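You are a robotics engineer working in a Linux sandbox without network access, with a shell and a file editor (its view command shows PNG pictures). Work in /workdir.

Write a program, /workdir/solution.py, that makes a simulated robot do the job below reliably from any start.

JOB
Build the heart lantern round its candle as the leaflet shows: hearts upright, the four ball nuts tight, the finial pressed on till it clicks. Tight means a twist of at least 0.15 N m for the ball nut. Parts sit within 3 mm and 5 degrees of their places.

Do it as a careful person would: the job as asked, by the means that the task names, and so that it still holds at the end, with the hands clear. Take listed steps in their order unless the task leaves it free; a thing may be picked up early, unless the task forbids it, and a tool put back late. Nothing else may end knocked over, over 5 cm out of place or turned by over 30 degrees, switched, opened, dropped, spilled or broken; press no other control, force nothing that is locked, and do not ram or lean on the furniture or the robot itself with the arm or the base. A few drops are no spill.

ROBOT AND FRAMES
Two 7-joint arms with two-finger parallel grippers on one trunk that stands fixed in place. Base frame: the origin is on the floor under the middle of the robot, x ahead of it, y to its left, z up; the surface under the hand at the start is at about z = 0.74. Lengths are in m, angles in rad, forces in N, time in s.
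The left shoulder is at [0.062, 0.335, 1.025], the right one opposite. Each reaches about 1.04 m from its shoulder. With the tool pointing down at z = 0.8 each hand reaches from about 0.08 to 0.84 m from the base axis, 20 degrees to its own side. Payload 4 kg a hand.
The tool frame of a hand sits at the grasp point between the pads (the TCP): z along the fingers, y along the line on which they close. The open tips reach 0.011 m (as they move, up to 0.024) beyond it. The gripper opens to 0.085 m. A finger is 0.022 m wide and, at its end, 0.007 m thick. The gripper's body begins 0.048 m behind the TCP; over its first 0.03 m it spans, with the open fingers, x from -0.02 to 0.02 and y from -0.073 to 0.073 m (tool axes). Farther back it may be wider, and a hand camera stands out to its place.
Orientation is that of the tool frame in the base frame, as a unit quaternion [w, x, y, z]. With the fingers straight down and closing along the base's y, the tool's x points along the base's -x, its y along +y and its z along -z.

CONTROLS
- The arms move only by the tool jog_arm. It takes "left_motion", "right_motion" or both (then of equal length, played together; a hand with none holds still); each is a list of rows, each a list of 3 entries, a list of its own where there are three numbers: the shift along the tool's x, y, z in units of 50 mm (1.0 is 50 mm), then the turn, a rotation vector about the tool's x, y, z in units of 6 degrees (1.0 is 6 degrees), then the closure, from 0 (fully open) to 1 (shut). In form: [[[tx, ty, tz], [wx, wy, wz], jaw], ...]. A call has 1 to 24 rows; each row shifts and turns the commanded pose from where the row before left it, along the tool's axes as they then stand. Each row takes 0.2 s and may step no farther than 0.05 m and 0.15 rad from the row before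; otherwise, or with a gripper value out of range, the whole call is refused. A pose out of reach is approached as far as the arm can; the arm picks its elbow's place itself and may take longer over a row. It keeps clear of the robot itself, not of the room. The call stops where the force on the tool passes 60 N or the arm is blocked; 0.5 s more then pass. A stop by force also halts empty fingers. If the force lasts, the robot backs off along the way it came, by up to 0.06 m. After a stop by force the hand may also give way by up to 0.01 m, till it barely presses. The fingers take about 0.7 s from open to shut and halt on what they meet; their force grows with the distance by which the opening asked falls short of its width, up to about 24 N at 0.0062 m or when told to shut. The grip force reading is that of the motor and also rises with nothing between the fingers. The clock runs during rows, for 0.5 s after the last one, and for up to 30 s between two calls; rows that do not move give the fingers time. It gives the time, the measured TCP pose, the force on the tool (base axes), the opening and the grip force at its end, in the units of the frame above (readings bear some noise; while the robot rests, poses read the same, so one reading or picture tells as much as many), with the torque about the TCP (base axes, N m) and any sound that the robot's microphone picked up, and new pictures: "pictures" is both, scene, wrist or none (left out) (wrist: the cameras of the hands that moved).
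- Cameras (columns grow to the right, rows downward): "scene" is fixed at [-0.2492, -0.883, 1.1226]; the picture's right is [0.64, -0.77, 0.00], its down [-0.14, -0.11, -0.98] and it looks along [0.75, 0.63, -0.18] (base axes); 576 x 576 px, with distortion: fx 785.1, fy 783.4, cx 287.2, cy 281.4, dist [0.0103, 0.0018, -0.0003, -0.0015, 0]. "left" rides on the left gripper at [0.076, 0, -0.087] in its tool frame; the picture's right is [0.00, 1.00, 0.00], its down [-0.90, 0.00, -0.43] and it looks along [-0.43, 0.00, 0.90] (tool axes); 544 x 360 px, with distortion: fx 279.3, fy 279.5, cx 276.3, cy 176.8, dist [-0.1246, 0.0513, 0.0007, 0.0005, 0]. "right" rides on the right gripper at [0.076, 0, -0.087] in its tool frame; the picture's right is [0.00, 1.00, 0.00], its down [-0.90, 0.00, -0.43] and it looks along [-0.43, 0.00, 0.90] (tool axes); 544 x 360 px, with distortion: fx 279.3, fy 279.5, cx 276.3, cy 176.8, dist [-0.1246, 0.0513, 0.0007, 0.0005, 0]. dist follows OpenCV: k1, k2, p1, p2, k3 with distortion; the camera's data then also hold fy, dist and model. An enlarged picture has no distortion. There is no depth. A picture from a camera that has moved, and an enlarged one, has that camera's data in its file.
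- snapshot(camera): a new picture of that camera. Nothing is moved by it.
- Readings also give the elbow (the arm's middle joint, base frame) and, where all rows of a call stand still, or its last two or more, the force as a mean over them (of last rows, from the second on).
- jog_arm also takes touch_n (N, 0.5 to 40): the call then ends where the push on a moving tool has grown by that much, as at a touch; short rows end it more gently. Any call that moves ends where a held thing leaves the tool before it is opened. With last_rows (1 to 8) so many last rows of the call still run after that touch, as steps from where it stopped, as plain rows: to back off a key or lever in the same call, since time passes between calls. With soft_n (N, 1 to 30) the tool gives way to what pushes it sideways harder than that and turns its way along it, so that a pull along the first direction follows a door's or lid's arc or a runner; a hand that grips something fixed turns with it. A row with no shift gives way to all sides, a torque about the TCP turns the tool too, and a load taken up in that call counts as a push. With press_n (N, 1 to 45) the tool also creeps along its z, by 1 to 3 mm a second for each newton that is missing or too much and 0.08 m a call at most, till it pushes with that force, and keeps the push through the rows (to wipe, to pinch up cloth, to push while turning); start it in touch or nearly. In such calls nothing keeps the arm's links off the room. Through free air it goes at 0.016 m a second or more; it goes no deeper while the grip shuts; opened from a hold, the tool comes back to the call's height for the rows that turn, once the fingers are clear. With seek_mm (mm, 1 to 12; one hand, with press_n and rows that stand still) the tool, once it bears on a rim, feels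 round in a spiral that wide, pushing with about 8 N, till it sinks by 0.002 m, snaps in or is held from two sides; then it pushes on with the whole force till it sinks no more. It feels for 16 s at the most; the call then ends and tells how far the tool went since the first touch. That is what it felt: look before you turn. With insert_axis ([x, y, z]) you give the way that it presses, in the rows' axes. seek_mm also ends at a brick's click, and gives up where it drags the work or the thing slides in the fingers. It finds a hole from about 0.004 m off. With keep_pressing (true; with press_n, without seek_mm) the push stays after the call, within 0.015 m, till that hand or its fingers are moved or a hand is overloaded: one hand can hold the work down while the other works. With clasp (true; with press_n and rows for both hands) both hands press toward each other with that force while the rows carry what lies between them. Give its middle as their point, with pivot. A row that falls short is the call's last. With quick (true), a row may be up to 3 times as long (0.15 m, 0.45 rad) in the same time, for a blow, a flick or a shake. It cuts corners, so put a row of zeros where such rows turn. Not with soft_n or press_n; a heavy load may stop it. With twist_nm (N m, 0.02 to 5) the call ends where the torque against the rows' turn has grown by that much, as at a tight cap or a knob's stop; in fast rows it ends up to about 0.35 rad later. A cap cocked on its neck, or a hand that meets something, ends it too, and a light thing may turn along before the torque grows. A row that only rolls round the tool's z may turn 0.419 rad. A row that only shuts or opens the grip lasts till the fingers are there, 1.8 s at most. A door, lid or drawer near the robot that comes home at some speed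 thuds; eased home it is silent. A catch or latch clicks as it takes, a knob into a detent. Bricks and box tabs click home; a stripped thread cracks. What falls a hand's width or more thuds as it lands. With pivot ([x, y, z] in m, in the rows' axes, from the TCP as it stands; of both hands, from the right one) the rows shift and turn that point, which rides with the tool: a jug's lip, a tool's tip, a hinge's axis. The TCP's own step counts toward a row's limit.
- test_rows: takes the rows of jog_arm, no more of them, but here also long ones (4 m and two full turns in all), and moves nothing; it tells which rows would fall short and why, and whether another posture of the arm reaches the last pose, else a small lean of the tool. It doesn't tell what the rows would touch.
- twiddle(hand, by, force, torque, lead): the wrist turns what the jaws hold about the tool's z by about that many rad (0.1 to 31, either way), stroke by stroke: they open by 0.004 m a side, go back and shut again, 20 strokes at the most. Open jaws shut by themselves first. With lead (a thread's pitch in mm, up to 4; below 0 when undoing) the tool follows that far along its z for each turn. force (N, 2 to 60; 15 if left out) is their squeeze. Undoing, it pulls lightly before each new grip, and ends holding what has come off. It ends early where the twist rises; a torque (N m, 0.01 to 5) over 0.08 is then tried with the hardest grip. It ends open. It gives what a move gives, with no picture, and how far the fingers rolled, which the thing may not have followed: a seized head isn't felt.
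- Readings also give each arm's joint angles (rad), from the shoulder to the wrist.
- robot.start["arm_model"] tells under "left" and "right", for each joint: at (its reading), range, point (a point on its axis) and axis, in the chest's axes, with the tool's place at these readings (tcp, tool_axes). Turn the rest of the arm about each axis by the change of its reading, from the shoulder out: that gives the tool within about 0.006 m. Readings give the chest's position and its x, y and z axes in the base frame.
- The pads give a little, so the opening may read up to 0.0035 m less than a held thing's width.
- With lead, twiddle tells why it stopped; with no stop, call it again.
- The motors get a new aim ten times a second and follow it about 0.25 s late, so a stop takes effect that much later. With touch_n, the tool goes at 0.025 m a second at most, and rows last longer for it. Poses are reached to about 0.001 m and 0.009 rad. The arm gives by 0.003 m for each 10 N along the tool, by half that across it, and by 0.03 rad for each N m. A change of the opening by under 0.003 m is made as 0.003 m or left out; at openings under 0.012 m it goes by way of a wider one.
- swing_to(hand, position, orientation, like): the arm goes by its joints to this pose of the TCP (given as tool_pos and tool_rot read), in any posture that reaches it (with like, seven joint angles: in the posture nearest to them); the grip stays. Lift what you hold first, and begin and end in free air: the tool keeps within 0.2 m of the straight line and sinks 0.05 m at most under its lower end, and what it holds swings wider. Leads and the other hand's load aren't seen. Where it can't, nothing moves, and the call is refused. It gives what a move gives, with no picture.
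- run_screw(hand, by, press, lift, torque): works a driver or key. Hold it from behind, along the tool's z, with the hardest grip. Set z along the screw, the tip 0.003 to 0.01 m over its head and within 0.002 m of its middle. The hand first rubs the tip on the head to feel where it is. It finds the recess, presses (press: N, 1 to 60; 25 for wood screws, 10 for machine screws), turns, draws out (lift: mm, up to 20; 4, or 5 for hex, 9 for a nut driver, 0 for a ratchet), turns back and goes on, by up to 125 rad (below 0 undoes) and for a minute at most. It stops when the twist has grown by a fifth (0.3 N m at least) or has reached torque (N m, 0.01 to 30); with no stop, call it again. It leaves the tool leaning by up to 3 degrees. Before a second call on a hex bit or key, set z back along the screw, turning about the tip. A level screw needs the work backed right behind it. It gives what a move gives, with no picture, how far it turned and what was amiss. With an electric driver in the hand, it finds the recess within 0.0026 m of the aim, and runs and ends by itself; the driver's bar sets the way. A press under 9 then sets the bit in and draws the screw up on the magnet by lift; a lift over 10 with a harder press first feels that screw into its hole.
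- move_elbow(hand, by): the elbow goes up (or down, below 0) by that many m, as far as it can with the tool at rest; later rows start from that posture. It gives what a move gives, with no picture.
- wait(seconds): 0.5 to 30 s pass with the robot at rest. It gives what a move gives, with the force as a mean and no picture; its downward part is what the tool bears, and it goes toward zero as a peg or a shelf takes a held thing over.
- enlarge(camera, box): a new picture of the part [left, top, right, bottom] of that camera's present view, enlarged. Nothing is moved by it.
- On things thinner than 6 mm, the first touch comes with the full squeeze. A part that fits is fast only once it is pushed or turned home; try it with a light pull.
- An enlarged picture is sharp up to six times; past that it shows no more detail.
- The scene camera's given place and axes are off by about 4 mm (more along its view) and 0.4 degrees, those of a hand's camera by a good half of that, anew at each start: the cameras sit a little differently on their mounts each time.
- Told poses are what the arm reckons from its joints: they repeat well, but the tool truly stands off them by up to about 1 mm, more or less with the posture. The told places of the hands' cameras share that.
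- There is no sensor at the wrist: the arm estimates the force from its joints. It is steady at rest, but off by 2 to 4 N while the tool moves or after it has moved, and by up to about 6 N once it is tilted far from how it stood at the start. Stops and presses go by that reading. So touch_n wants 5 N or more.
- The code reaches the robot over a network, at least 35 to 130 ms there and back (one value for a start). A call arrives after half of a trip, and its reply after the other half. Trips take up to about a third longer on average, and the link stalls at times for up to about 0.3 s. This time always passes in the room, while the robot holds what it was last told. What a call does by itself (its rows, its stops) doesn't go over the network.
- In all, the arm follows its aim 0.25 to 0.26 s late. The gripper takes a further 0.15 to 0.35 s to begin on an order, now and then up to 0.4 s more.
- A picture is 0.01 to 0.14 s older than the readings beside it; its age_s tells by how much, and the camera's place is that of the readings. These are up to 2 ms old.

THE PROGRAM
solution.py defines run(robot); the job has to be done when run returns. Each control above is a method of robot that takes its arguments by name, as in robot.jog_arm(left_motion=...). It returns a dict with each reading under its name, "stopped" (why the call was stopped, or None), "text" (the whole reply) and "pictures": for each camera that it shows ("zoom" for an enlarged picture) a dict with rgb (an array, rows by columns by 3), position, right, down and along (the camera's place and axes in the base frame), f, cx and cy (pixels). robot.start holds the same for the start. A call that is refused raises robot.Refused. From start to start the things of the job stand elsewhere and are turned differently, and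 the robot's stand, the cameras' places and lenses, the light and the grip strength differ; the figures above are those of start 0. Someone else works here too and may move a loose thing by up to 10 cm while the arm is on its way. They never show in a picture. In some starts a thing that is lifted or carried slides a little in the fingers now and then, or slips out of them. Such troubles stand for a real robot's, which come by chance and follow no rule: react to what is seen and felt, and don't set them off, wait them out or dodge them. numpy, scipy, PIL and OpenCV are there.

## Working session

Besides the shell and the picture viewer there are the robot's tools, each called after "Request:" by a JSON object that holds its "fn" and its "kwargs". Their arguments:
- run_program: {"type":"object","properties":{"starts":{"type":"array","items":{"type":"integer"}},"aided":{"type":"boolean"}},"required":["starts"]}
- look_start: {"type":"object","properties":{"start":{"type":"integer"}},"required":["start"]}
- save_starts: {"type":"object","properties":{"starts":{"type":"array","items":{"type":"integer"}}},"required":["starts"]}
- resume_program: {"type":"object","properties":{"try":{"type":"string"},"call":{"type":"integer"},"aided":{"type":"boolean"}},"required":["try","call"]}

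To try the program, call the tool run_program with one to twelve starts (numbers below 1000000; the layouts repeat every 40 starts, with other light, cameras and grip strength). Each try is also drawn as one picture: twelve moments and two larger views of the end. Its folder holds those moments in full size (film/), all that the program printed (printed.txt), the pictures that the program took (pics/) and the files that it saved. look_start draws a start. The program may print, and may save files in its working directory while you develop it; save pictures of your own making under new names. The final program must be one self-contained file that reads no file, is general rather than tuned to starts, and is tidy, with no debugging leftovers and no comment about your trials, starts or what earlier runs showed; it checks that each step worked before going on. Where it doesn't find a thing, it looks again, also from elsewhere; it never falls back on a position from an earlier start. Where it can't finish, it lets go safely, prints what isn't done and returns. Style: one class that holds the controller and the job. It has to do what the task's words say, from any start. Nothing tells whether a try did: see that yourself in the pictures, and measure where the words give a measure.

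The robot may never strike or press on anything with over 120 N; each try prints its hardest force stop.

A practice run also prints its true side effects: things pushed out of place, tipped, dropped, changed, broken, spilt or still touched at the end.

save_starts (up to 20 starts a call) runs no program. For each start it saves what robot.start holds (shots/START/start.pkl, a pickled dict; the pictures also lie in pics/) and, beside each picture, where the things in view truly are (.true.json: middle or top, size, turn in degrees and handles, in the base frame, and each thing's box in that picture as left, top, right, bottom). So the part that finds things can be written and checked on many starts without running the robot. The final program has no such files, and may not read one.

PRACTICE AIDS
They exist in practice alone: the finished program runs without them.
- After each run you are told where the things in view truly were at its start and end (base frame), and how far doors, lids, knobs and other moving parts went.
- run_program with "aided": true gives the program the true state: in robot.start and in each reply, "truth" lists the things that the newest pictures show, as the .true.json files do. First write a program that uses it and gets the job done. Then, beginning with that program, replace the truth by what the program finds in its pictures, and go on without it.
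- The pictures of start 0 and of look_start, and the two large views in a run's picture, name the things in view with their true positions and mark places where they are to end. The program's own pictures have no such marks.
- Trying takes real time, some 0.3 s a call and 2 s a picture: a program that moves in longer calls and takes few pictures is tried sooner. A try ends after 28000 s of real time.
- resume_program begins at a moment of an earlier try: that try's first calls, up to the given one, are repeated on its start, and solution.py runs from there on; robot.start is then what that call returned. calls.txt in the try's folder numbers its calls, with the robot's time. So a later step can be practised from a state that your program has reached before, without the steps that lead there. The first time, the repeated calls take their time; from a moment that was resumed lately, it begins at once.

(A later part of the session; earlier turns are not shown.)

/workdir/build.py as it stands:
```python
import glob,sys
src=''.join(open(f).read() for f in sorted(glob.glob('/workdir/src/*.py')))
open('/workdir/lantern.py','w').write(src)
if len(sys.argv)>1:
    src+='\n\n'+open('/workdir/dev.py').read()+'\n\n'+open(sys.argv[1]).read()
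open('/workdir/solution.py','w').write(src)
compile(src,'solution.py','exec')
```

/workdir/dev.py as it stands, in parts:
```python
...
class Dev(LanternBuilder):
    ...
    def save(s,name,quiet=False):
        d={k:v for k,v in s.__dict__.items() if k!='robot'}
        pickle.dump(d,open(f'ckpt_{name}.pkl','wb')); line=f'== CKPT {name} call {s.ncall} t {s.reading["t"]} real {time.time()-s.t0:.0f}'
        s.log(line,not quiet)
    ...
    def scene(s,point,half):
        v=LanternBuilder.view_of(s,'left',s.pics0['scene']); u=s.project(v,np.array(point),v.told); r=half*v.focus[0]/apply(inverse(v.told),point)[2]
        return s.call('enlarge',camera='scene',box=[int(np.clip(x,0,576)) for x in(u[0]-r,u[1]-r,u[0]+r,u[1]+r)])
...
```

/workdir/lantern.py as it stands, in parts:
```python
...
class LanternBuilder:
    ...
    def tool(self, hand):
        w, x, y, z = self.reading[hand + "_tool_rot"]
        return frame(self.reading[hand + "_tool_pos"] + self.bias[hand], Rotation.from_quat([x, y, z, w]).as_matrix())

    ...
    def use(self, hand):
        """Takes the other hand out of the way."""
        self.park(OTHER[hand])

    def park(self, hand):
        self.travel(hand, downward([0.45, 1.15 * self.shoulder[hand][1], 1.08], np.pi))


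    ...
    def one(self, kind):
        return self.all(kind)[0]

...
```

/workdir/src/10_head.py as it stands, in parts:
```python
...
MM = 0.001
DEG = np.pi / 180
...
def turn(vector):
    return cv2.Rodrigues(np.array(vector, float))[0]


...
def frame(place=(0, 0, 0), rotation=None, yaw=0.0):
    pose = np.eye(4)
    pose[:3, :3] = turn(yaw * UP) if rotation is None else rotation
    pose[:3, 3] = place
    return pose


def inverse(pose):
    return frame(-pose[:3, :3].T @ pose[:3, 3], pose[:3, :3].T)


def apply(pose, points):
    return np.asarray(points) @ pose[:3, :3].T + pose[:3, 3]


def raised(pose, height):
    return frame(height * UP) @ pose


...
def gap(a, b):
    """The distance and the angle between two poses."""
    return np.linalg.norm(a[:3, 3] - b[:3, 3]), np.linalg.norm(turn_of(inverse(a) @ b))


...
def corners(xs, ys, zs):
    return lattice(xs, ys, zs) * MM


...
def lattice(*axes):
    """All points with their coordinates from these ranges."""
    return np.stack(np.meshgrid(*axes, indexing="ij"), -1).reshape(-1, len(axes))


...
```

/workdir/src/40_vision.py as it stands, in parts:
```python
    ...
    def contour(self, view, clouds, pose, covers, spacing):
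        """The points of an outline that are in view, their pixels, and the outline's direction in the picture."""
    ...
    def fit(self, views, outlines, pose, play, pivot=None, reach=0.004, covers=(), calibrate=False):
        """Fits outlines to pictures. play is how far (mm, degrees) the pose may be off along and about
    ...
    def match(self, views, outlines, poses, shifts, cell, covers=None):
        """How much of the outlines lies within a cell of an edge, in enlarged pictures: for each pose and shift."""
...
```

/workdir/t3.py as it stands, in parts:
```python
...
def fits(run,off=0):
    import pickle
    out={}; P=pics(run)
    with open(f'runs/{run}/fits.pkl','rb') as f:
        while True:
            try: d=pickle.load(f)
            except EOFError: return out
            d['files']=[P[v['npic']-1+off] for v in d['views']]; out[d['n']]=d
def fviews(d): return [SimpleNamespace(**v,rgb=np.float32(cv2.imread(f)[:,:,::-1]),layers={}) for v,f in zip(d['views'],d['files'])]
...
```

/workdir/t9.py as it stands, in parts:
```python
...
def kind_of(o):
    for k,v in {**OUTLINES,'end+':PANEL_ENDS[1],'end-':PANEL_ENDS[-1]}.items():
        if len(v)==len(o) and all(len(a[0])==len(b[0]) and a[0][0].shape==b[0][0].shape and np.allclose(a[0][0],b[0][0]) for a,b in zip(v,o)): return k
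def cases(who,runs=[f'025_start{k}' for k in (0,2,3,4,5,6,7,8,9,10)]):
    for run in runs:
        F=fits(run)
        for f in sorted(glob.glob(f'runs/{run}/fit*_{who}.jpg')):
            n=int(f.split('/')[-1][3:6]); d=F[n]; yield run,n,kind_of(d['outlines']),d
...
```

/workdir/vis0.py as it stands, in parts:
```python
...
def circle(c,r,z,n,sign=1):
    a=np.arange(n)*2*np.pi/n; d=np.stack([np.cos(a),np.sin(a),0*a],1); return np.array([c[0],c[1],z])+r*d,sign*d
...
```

```bash
cd /workdir && cat > t10.py <<'E'
from t9 import *
def ends(side): return [([corners((side*50.5,),(-2,2),(6,128))],'any',0),([corners((side*50.5,side*10),(-2,2),(128,))],'any',0)]+[([corners((side*50.5,),(-1.2,1.2),(z,))],'any',0) for z in(6,128)]
seen={}
for run,n,kind,d in cases('inspect'):
    if kind is None or d['out'][1]<.5: continue
    v=fviews(d)[0]; T=d['out'][0]; o=d['outlines']
    if kind=='candle': o=[(o[0][0],'any',0),o[1]]
    if kind.startswith('end'): o=ends(1 if kind=='end+' else -1); kind='panel'
    res=[]
    for slide in (0,7):
        t0=time.time()
        P=raised(T,slide*MM); g=inverse(v.tool)@P
        th=np.arange(-3,4)*1.5 if kind!='nut' else np.zeros(1)
        poses=[v.tool@frame(rotation=turn([0,a*DEG,0]))@g for a in th]
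        cell=.0006; L=lattice(np.arange(-.0048,.005,cell),[0],np.arange(-.003,.016,cell)); sh=L@v.tool[:3,:3].T
        sc=S.match([v],o,poses,sh,cell,())-(0.012*abs(th))[:,None]-15*abs(L[:,0])-3*abs(L[:,2])
        k,j=np.unravel_index(sc.argmax(),sc.shape); Q=frame(sh[j])@poses[k]
        p,q=S.fit([v],o,Q,d['play'],v.tool,.002)
        e=v.tool[:3,:3].T@(p-T)[:3,3]*1e3
        res.append((abs(e[0])+abs(e[2])/3,'%s/%d s%d: %.2f q%.2f x%.1f z%.1f a%.1f'%(run[9:],n,slide,sc.max(),q,e[0],e[2],gap(p,T)[1]/DEG)))
    seen.setdefault(kind,[]).extend(res)
for k,v in seen.items(): print(k,len(v),' | '.join(x[1] for x in sorted(v)[::-1][:8]))
E
time python3 t10.py
```

```text
finial 12 5/6 s0: 0.83 q0.85 x-0.2 z0.2 a0.3 | 10/6 s7: 0.76 q0.73 x-0.1 z0.1 a0.2 | 7/6 s7: 0.76 q0.76 x-0.1 z0.1 a0.2 | 0/6 s7: 0.76 q0.71 x0.1 z-0.1 a0.2 | 8/6 s7: 0.78 q0.74 x0.0 z-0.1 a0.2 | 10/6 s0: 0.78 q0.73 x-0.0 z0.1 a0.2 | 7/6 s0: 0.78 q0.75 x-0.0 z0.1 a0.1 | 0/6 s0: 0.77 q0.72 x0.0 z-0.0 a0.2
nut 12 3/6 s7: 0.85 q0.92 x0.3 z-0.4 a0.0 | 4/6 s7: 0.79 q0.87 x0.3 z-0.4 a0.0 | 3/9 s0: 0.87 q0.92 x0.2 z-0.3 a0.0 | 0/8 s7: 0.83 q0.87 x0.2 z-0.2 a0.0 | 3/9 s7: 0.84 q0.92 x0.2 z-0.2 a0.0 | 4/8 s7: 0.85 q0.93 x0.2 z-0.2 a0.0 | 4/8 s0: 0.84 q0.91 x0.1 z-0.2 a0.0 | 0/8 s0: 0.85 q0.88 x0.1 z-0.2 a0.0
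cup 20 9/15 s0: 0.91 q0.97 x-0.1 z0.1 a0.1 | 4/12 s7: 0.86 q0.96 x-0.1 z0.1 a0.0 | 9/15 s7: 0.89 q0.97 x-0.1 z0.1 a0.1 | 4/12 s0: 0.88 q0.96 x-0.1 z0.1 a0.0 | 6/8 s7: 0.88 q0.96 x-0.0 z0.0 a0.0 | 6/8 s0: 0.90 q0.96 x-0.0 z0.0 a0.0 | 5/10 s0: 0.90 q0.98 x0.0 z-0.0 a0.0 | 2/10 s0: 0.88 q0.96 x0.0 z-0.0 a0.1
candle 22 4/15 s0: 0.68 q0.94 x-0.4 z2.2 a2.5 | 4/15 s7: 0.67 q0.94 x-0.4 z2.2 a2.5 | 2/6 s7: 0.85 q0.97 x-0.4 z1.8 a1.7 | 2/6 s0: 0.82 q0.97 x-0.4 z1.7 a1.7 | 3/16 s7: 0.76 q0.96 x-0.3 z1.7 a1.7 | 4/16 s0: 0.69 q0.91 x-0.3 z1.8 a2.0 | 4/16 s7: 0.69 q0.91 x-0.3 z1.7 a2.0 | 9/19 s7: 0.83 q0.96 x-0.3 z1.6 a1.8
post 60 3/20 s7: 0.86 q0.86 x-0.4 z1.1 a0.4 | 3/20 s0: 0.74 q0.86 x-0.4 z0.9 a0.4 | 10/20 s0: 0.72 q0.90 x-0.2 z0.1 a0.0 | 4/19 s0: 0.71 q0.94 x0.2 z-0.0 a0.1 | 3/23 s7: 0.71 q0.85 x-0.1 z0.3 a0.1 | 3/23 s0: 0.74 q0.85 x-0.1 z0.3 a0.1 | 3/29 s0: 0.73 q0.82 x-0.1 z0.3 a0.1 | 7/22 s0: 0.66 q0.86 x0.1 z-0.2 a0.5
panel 34 7/29 s7: 0.83 q0.97 x7.2 z-3.9 a4.7 | 7/32 s7: 0.83 q0.96 x6.6 z-5.3 a4.4 | 4/34 s7: 0.79 q0.91 x5.3 z-6.9 a3.6 | 2/34 s7: 0.82 q0.90 x6.3 z-3.1 a4.3 | 3/36 s7: 0.83 q0.99 x5.6 z-2.9 a3.9 | 4/31 s7: 0.79 q0.99 x4.6 z-5.3 a3.2 | 2/31 s7: 0.83 q0.82 x5.4 z-2.6 a3.9 | 4/37 s7: 0.86 q0.98 x0.2 z-1.5 a0.2
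roof 8 7/41 s7: 0.93 q0.96 x-0.0 z-0.0 a0.1 | 7/41 s0: 0.95 q0.96 x-0.0 z-0.0 a0.0 | 4/43 s0: 0.96 q1.00 x-0.0 z-0.0 a0.1 | 4/43 s7: 0.94 q1.00 x-0.0 z-0.0 a0.1 | 3/45 s7: 0.92 q0.99 x0.0 z0.0 a0.1 | 3/45 s0: 0.95 q0.99 x0.0 z0.0 a0.1 | 2/43 s7: 0.93 q1.00 x0.0 z0.0 a0.0 | 2/43 s0: 0.95 q1.00 x0.0 z-0.0 a0.0
real	0m23.450s
user	0m22.893s
sys	0m0.783s
```

```bash
cd /workdir && cat > t11.py <<'E'
from t9 import *
def ends(side): return [([corners((side*50.5,),(-2,2),(6,128))],'any',0),([corners((side*50.5,side*10),(-2,2),(128,))],'any',0)]+[([corners((side*50.5,),(-1.2,1.2),(z,))],'any',0) for z in(6,128)]
ims=[]
for run,n in (('025_start7',29),('025_start4',34),('025_start3',36)):
    d=fits(run)[n]; v=fviews(d)[0]; T=d['out'][0]; side=1 if kind_of(d['outlines'])=='end+' else -1; o=ends(side)
    L=lattice([0],[0],np.arange(-.008,.0081,.001)); 
    for part in o: print(np.round(S.match([v],[part],[T],L@v.tool[:3,:3].T,.0006,())[0],2))
    im=v.rgb[:,:,::-1].astype(np.uint8).copy()
    for part in o:
        for p in S.contour(v,part[0],T,(),6)[1]: cv2.circle(im,tuple(np.int32(p*16)),10,(0,255,0),-1,cv2.LINE_AA,4)
    ims.append(im[:356]); print(v.focus,v.rgb.shape)
cv2.imwrite('v/a.png',np.hstack(ims))
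E
python3 t11.py
```

```text
[0.85 0.85 0.85 0.85 0.88 0.89 0.91 0.89 0.92 0.88 0.88 0.87 0.86 0.82
 0.82 0.81 0.8 ]
[0.24 0.35 0.35 0.47 0.47 0.6  0.74 0.71 0.79 0.66 0.66 0.66 0.63 0.64
 0.64 0.62 0.63]
[0.   0.   0.   0.   0.83 0.83 1.   1.   1.   1.   1.   0.84 0.84 0.09
 0.09 0.09 0.  ]
[0.09 0.06 0.05 0.01 0.03 0.16 0.39 0.15 0.68 0.05 0.08 0.07 0.03 0.12
 0.16 0.05 0.05]
[1161.3 1161.3] (358, 544, 3)
[0.84 0.85 0.88 0.88 0.88 0.88 0.88 0.89 0.9  0.88 0.88 0.88 0.87 0.86
 0.86 0.82 0.82]
[0.32 0.38 0.43 0.48 0.52 0.59 0.64 0.7  0.76 0.71 0.7  0.68 0.66 0.65
 0.66 0.63 0.59]
[0.   0.   0.82 0.82 0.82 0.99 0.99 0.99 0.99 0.99 0.97 0.97 0.8  0.8
 0.8  0.   0.  ]
[0.01 0.   0.   0.01 0.01 0.01 0.02 0.15 0.32 0.1  0.   0.   0.01 0.01
 0.01 0.01 0.  ]
[1062.1 1062.1] (358, 544, 3)
[0.84 0.86 0.86 0.86 0.88 0.87 0.9  0.9  0.91 0.87 0.88 0.87 0.86 0.86
 0.86 0.83 0.83]
[0.21 0.35 0.39 0.45 0.51 0.57 0.73 0.76 0.77 0.67 0.67 0.64 0.64 0.63
 0.55 0.54 0.52]
[0.   0.81 0.81 0.81 0.99 0.99 0.99 1.   1.   1.   1.   1.   0.83 0.83
 0.83 0.   0.  ]
[0.05 0.04 0.07 0.04 0.05 0.01 0.45 0.49 0.53 0.01 0.06 0.03 0.02 0.02
 0.03 0.04 0.03]
[1131. 1131.] (358, 544, 3)
```

View /workdir/v/a.png

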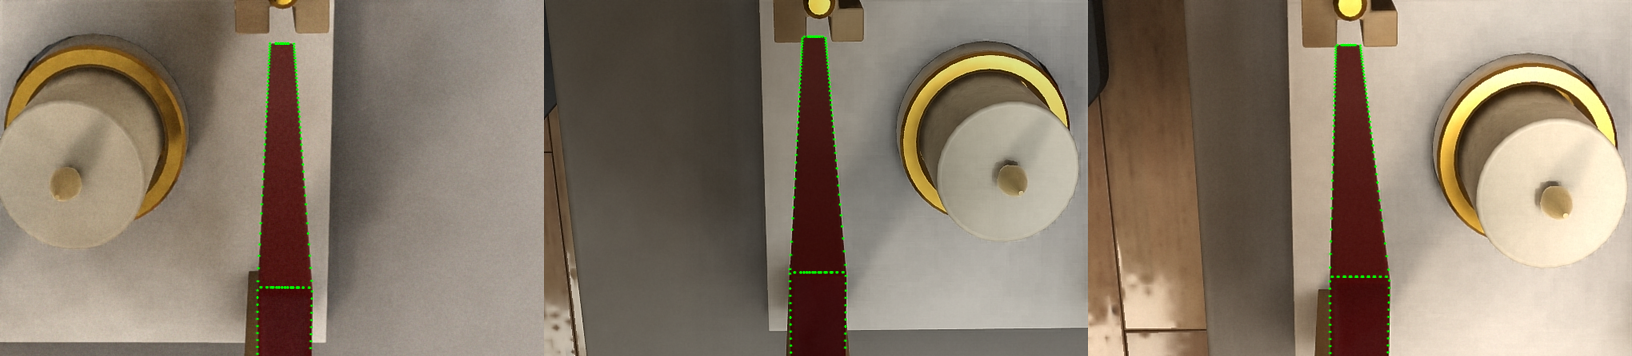

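```bash
cd /workdir && cat > x_d.py <<'E'
def run(robot):
    s=Dev(robot,'025_start2/the_roof'); s.verbose='fit'
    base=s.one('base'); s.use('left'); s.park('left')
    for p in ([0,-.055,.082],[-.055,0,.082]): s.scene(apply(base.pose,p),.085)
    s.save('a')
E
python3 build.py x_d.py; grep CKPT runs/025_start2/log.txt
```

```text
== CKPT finding_the_parts call 51 t 86.9 real 148
== CKPT the_base call 80 t 135.1 real 240
== CKPT the_cup call 98 t 162.4 real 301
== CKPT the_candle call 114 t 183.5 real 350
== CKPT post_1 call 132 t 208.6 real 414
== CKPT post_2 call 148 t 230.6 real 470
== CKPT post_3 call 164 t 253.2 real 527
== CKPT post_4 call 187 t 284.0 real 609
== CKPT red_panel_1 call 206 t 321.3 real 714
== CKPT red_panel_2 call 224 t 355.1 real 814
== CKPT pink_panel_1 call 242 t 386.6 real 902
== CKPT pink_panel_2 call 260 t 416.8 real 987
== CKPT the_roof call 277 t 440.4 real 1042
== CKPT end call 277 t 440.4 real 1042
```

```bash
cd /workdir && wc -l src/*.py dev.py && cat src/10_head.py src/20_kit.py
```

```text
  223 src/10_head.py
   79 src/20_kit.py
  197 src/30_motion.py
  199 src/40_vision.py
  184 src/50_find.py
  148 src/60_handle.py
  105 src/70_job.py
  189 src/80_top.py
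   14 src/90_run.py
   60 dev.py
 1398 total
"""Builds the heart lantern round its candle, step by step as the leaflet shows."""

from itertools import product
from types import SimpleNamespace

import cv2
import numpy as np
from scipy.ndimage import map_coordinates
from scipy.optimize import least_squares
from scipy.spatial.transform import Rotation

MM = 0.001
DEG = np.pi / 180
UP = np.array([0.0, 0.0, 1.0])
TABLE = 0.74
HANDS = ("left", "right")
OTHER = {"left": "right", "right": "left"}
ALL_ROUND = np.arange(24) * np.pi / 12
QUARTERS = np.arange(4) * np.pi / 2


# ---------------------------------------------------------------- geometry

def turn(vector):
    return cv2.Rodrigues(np.array(vector, float))[0]


def turn_of(matrix):
    return Rotation.from_matrix(matrix[:3, :3]).as_rotvec()


def frame(place=(0, 0, 0), rotation=None, yaw=0.0):
    pose = np.eye(4)
    pose[:3, :3] = turn(yaw * UP) if rotation is None else rotation
    pose[:3, 3] = place
    return pose


def inverse(pose):
    return frame(-pose[:3, :3].T @ pose[:3, 3], pose[:3, :3].T)


def apply(pose, points):
    return np.asarray(points) @ pose[:3, :3].T + pose[:3, 3]


def raised(pose, height):
    return frame(height * UP) @ pose


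def yaw_of(pose):
    return np.arctan2(pose[1, 0], pose[0, 0])


def tilt_of(pose):
    return np.arccos(np.clip(pose[2, 2], -1, 1))


def wrap(angle, period=2 * np.pi):
    return (angle + period / 2) % period - period / 2


def apart(a, b):
    """Level distance between two poses."""
    return np.linalg.norm(a[:2, 3] - b[:2, 3])


def gap(a, b):
    """The distance and the angle between two poses."""
    return np.linalg.norm(a[:3, 3] - b[:3, 3]), np.linalg.norm(turn_of(inverse(a) @ b))


def blend(a, b, part):
    """The pose that lies part of the way from a to b."""
    change = inverse(a) @ b
    return a @ frame(part * change[:3, 3], turn(part * turn_of(change)))


def align(a, b):
    """The smallest rotation that turns direction a into direction b."""
    axis = np.cross(a, b)
    size = np.linalg.norm(axis)
    return turn(axis / max(size, 1e-12) * np.arctan2(size, np.dot(a, b)))


def downward(place, yaw=0.0, pitch=0.0):
    """A tool pose with the fingers down; a positive pitch lowers the camera's side."""
    return frame(place, turn(yaw * UP) @ turn([0, np.pi - pitch, 0]))


def disc(radius, z=0.0, x=0.0, y=0.0, count=48):
    angle = np.arange(count) * 2 * np.pi / count
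    return np.column_stack([x + radius * np.cos(angle), y + radius * np.sin(angle),
                            np.full(count, z)]) * MM


def drum(radius, height):
    """A cylinder with chamfered rims."""
    return np.vstack([disc(radius - 1), disc(radius, 1), disc(radius, height - 1), disc(radius - 1, height)])


def corners(xs, ys, zs):
    return lattice(xs, ys, zs) * MM


def square(half, z=0.0, x=0.0, y=0.0):
    return corners((x - half, x + half), (y - half, y + half), (z,))


def ball(radius, count=500):
    z = (2 * np.arange(count) + 1) / count - 1
    angle, ring = np.arange(count) * np.pi * (3 - 5 ** 0.5), np.sqrt(1 - z * z)
    return np.column_stack([ring * np.cos(angle), ring * np.sin(angle), z]) * radius * MM


def block(xs, ys, zs, rounding=0.0):
    """A solid between these bounds (mm), its upright edges rounded: (middle, half size, rounding)."""
    low, high = np.sort([xs, ys, zs], axis=1).T * MM
    return (low + high) / 2, (high - low) / 2, rounding * MM


def pillar(half, zs, rounded=False):
    return block((-half, half), (-half, half), zs, half if rounded else 0.0)


def filling(solid, spacing=0.009):
    """Points all over a solid's surface."""
    middle, half, rounding = solid
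    points = lattice(*[np.linspace(-h, h, int(2 * h / spacing) + 2) for h in half])
    points = points[(abs(points) > half - 1e-9).any(1)]
    if rounding:
        points[:, :2] *= rounding / np.maximum(np.hypot(*points[:, :2].T), rounding)[:, None]
    return points + middle


def distance(points, pose, solid):
    """Signed distance of points from a solid that stands at pose."""
    middle, half, rounding = solid
    out = abs(apply(inverse(pose), points) - middle) - half
    flat = out[..., :2] + rounding
    side = np.linalg.norm(np.maximum(flat, 0), axis=-1) + np.minimum(flat.max(-1), 0) - rounding
    return (np.hypot(np.maximum(side, 0), np.maximum(out[..., 2], 0))
            + np.minimum(np.maximum(side, out[..., 2]), 0))


def shadowed(eye, points, pose, solid, margin):
    """Which points a solid hides from the eye."""
    middle, half, _ = solid
    start = apply(inverse(pose), eye) - middle
    ray = apply(inverse(pose), points) - middle - start + 1e-12
    a, b = (-half - margin - start) / ray, (half + margin - start) / ray
    enter, leave = np.minimum(a, b).max(-1), np.maximum(a, b).min(-1)
    return (enter < leave) & (leave > 0) & (enter < 1 - 3 * margin / np.linalg.norm(ray, axis=-1))


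def lattice(*axes):
    """All points with their coordinates from these ranges."""
    return np.stack(np.meshgrid(*axes, indexing="ij"), -1).reshape(-1, len(axes))


def steepest(layers):
    """The gradient, as a complex number, of whichever layer changes the most at each place."""
    slopes = np.array([np.gradient(layer, axis=0) + 1j * np.gradient(layer, axis=1) for layer in layers])
    return np.take_along_axis(slopes, abs(slopes).argmax(0)[None], 0)[0]


def trace(clouds, flats, spacing):
    """Points and short tangents along the joint outline of convex clouds; flats are their images."""
    rings = [cv2.convexHull(np.float32(flat), returnPoints=False)[:, 0] for flat in flats]
    rings = [np.r_[ring, ring[0]] for ring in rings]
    points, tangents = [], []
    for cloud, flat, ring in zip(clouds, flats, rings):
        run = np.r_[0, np.cumsum(np.linalg.norm(np.diff(flat[ring], axis=0), axis=1))]
        count = int(np.clip(run[-1] / spacing, 12, 600))
        along = (np.arange(count) + 0.5) / count * run[-1]
        here, ahead, behind = (
            np.column_stack([np.interp((along + offset) % run[-1], run, values)
                             for values in np.hstack([cloud, flat])[ring].T]) for offset in (0, 0.3, -0.3))
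        free = np.ones(count, bool)
        for other, hull in zip(flats, rings):
            if other is not flat:
                side, way = np.diff(other[hull], axis=0), here[:, None, 3:] - other[hull[:-1]]
                free &= (side[:, 0] * way[..., 1] < side[:, 1] * way[..., 0]).any(1)
        points.append(here[free, :3])
        tangents.append((ahead - behind)[free, :3])
    return np.vstack(points), np.vstack(tangents)


# ---------------------------------------------------------------- the gripper

OPENING = 0.0853
CAMERA = frame([0.0757, 0, -0.0866], turn([0, -25.5 * DEG, 0]) @ turn(90 * DEG * UP))


def tip_reach(width):
    """How far the fingertips reach beyond the TCP at this opening."""
    return np.sqrt(0.0575 ** 2 - (width / 2 - 0.0057) ** 2) - 0.033


def hand_solids(width):
    """The fingers, palm, cameras and wrist, in the tool frame."""
    pad, tip = width / 2 / MM, tip_reach(width) / MM
    knuckle = 64 + 10 * width / OPENING
    solids = [block((-21, 21), (-43, 43), (-103, -48)), pillar(39, (-220, -103), True),
              block((-56, -32), (-18, 18), (-121, -82)), block((30, 100), (-14, 14), (-125, -86)),
              block((30, 82), (-47, 47), (-173, -148)), pillar(47, (-350, -220), True)]
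    for side in (-1, 1):
        for half, inner, outer, zs in ((11, pad, pad + 7.5, (tip - 38, tip)),
                                       (11, pad + 7, pad + 14, (tip - 38, tip - 6)),
                                       (20, max(pad - 4, 1), pad + 14, (tip - 68, tip - 38)),
                                       (14, pad, min(pad + 36, knuckle), (tip - 62, tip - 38)),
                                       (14, 35, knuckle, (-98, tip - 62))):
            solids.append(block((-half, half), (side * inner, side * outer), zs))
    return solids



def pinch(height, width, yaw, pitch):
    """The tool pose, from a round thing's middle, that takes it there with the fingertips clear of the ground."""
    room, slope = height - 1.5 * MM, abs(np.sin(pitch))
    inset = min(0.011, 0.4 * room / max(slope, 0.01))
    depth = min((room - inset * slope) / np.cos(pitch), 0.0055)
    return downward([0, 0, 0], yaw, pitch) @ frame([np.sign(pitch) * (inset - 0.011), 0, depth - tip_reach(width)])

# ---------------------------------------------------------------- the kit (mm)
# A part's origin is the middle of its foot; a nut's is the middle of its ball, and the
# finial's lies between its lobes. A post's grooves face its +x and +y, a panel's front its -y.

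CORNERS = [(-55, -55), (55, -55), (55, 55), (-55, 55)]
PANEL = [block((-50.5, 50.5), (-2, 2), (0, 128))]
SOLIDS = {
    "leaflet": [block((-3, 40), (-215, 215), (0, 303))],
    "post rack": [block((-140, 140), (-115, 115), (0, 15))],
    "panel rack": [block((-150, 150), (-125, 125), (0, 30))],
    "base": [pillar(72, (0, 18))],
    "cup": [pillar(27, (0, 29), True)],
    "candle": [pillar(20, (0, 70), True), pillar(5, (70, 89), True)],
    "post": [pillar(5, (0, 12)), pillar(9, (12, 141)), pillar(3, (141, 156), True)],
    "red panel": PANEL,
    "pink panel": PANEL,
    "roof": [pillar(72, (0, 8)), pillar(34, (8, 14)), pillar(20, (14, 34))],
    "nut": [pillar(12, (-9, 12), True)],
    "finial": [block((-18, 18), (-7, 7), (-20, 8)), pillar(8, (-30, -20), True),
               pillar(3, (-39, -30), True)],
}

# Outlines to be found in pictures: (clouds of points whose convex hulls make up the shape, colour,
# +1 where the inside has more of that colour, -1 where it has less, 0 where either may be).
LOBE = np.vstack([ball(1) * [8.7, 7, 11.6] @ turn([0, -25.5 * DEG, 0]) + [0.0082, 0, -0.0033], -0.0244 * UP])
LOBES = [LOBE, LOBE * [-1, 1, 1]]
LEAN = turn([0, 31 * DEG, 0])
COLLAR = np.vstack([disc(8, -30), disc(8, -27), disc(4, -24)])
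POST_TOP = [corners(xs, ys, (141,)) for xs, ys in (((-9, 9), (-9, -2.6)), ((-9, -2.6), (-8.9, 9)),
                                                   ((-3, 4), (-3, 4)), ((2.6, 9), (2.6, 9)))]
PANEL_OUTLINE = [([corners((-50.5, 50.5), (-2, 2), (128,))], "any", 0),
                 ([corners((-50.5, 50.5), (-2, 2), (6, 128))], "any", 0)]
PANEL_ENDS = {side: [([corners((side * 50.5,), (-2, 2), (6, 128))], "any", 0)]
              + [([corners((side * 50.5,), (-1.2, 1.2), (z,))], "any", 0) for z in (6, 128)] for side in (-1, 1)}
OUTLINES = {
    "table": [([corners((0, 40), (-300, 300), (0,))], "white", 1)],
    "leaflet": [([corners((0, 60), (-210, 210), (0,)) @ LEAN], "white", 1)],
    "post rack": [([corners((-140, 140), (-115, 115), (15,))], "warm", 1)],
    "panel rack": [([corners((-150, 150), (-125, 125), (30,))], "warm", 1)],
    "base": [([square(72, 18)], "white", 1), ([disc(27.6, 18)], "white", -1)]
    + [([square(5.3, 18, x, y)], "white", -1) for x, y in CORNERS],
    "roof": [([square(72, 8)], "white", 1)] + [([disc(3.6, 8, x, y)], "white", -1) for x, y in CORNERS],
    "cup": [([disc(26, 29)], "any", 0), ([disc(22, 29)], "any", 0), ([drum(27, 29)], "any", 0)],
    "candle": [([disc(20, 69)], "white", 1), ([drum(20, 70)], "any", 0)],
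    "post": [(POST_TOP, "any", 0), ([corners((-9, 9), (-9, 9), (12, 141))], "any", 0)],
    "red panel": PANEL_OUTLINE,
    "pink panel": PANEL_OUTLINE,
    "stud": [([np.vstack([disc(3), disc(3, 5.5), disc(2, 7)])], "warm", 1)],
    "socket": [([disc(3.2, 34)], "white", -1), ([square(19.5, 34)], "any", 0)],
    "nut": [([ball(11.7)], "red", 1)],
    "finial": [(LOBES + [COLLAR, np.vstack([disc(4, -24), disc(4, -14)])], "red", 1)],
}

# How things rest on a level surface, the yaws (degrees) to try, and the least match that counts.
STANCES = {"leaflet": frame(rotation=LEAN), "nut": frame([0, 0, 0.009]),
           "finial": frame([0, 0, 0.007], turn([92.3 * DEG, 0, 0]))}
YAWS = {"leaflet": range(-24, 25, 2), "post rack": range(-30, 31, 2), "panel rack": range(-30, 31, 2),
        "base": range(-45, 45, 3), "roof": range(-45, 45, 3), "finial": range(0, 360, 10)}
MATCH = {"table": 0.15, "leaflet": 0.2, "post rack": 0.45, "panel rack": 0.45, "cup": 0.4, "post": 0.3,
         "red panel": 0.3, "pink panel": 0.3}
RACKED = ("post", "red panel", "pink panel")
PLAY = {"cup": (3, 3, 0, 0, 0, 0), "candle": (3, 3, 0, 0, 0, 0), "nut": (3, 3, 0, 0, 0, 0),
        "finial": (3, 3, 0, 0, 0, 6), "post": (3, 3, 0, 0, 0, 2), "red panel": (2, 2, 0, 0, 0, 1),
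        "pink panel": (2, 2, 0, 0, 0, 1)}
GRIPS = {"base": (0.066, 0.0467), "cup": (0.072, 0.054), "candle": (0.058, 0.04), "post": (0.034, 0.018),
         "red panel": (0.022, 0.004), "pink panel": (0.022, 0.004), "roof": (0.058, 0.039), "nut": (0.04, 0.024),
         "finial": (0.052, 0.0352)}
LIFTS = {"post": 0.016, "red panel": 0.03, "pink panel": 0.03}
COLOURS = {"white": [(0, 0.3, 0.7)], "warm": [(1, 0, -1)], "red": [(1, -1.6, 0.6)], "any": np.eye(3)}


def tipped(tilt):
    """The pose of a nut that lies on its side, its hole toward +x."""
    return frame([0, 0, 0.0113], turn([0, -tilt, 0]))


class Trouble(Exception):
    """A step didn't work out."""
```

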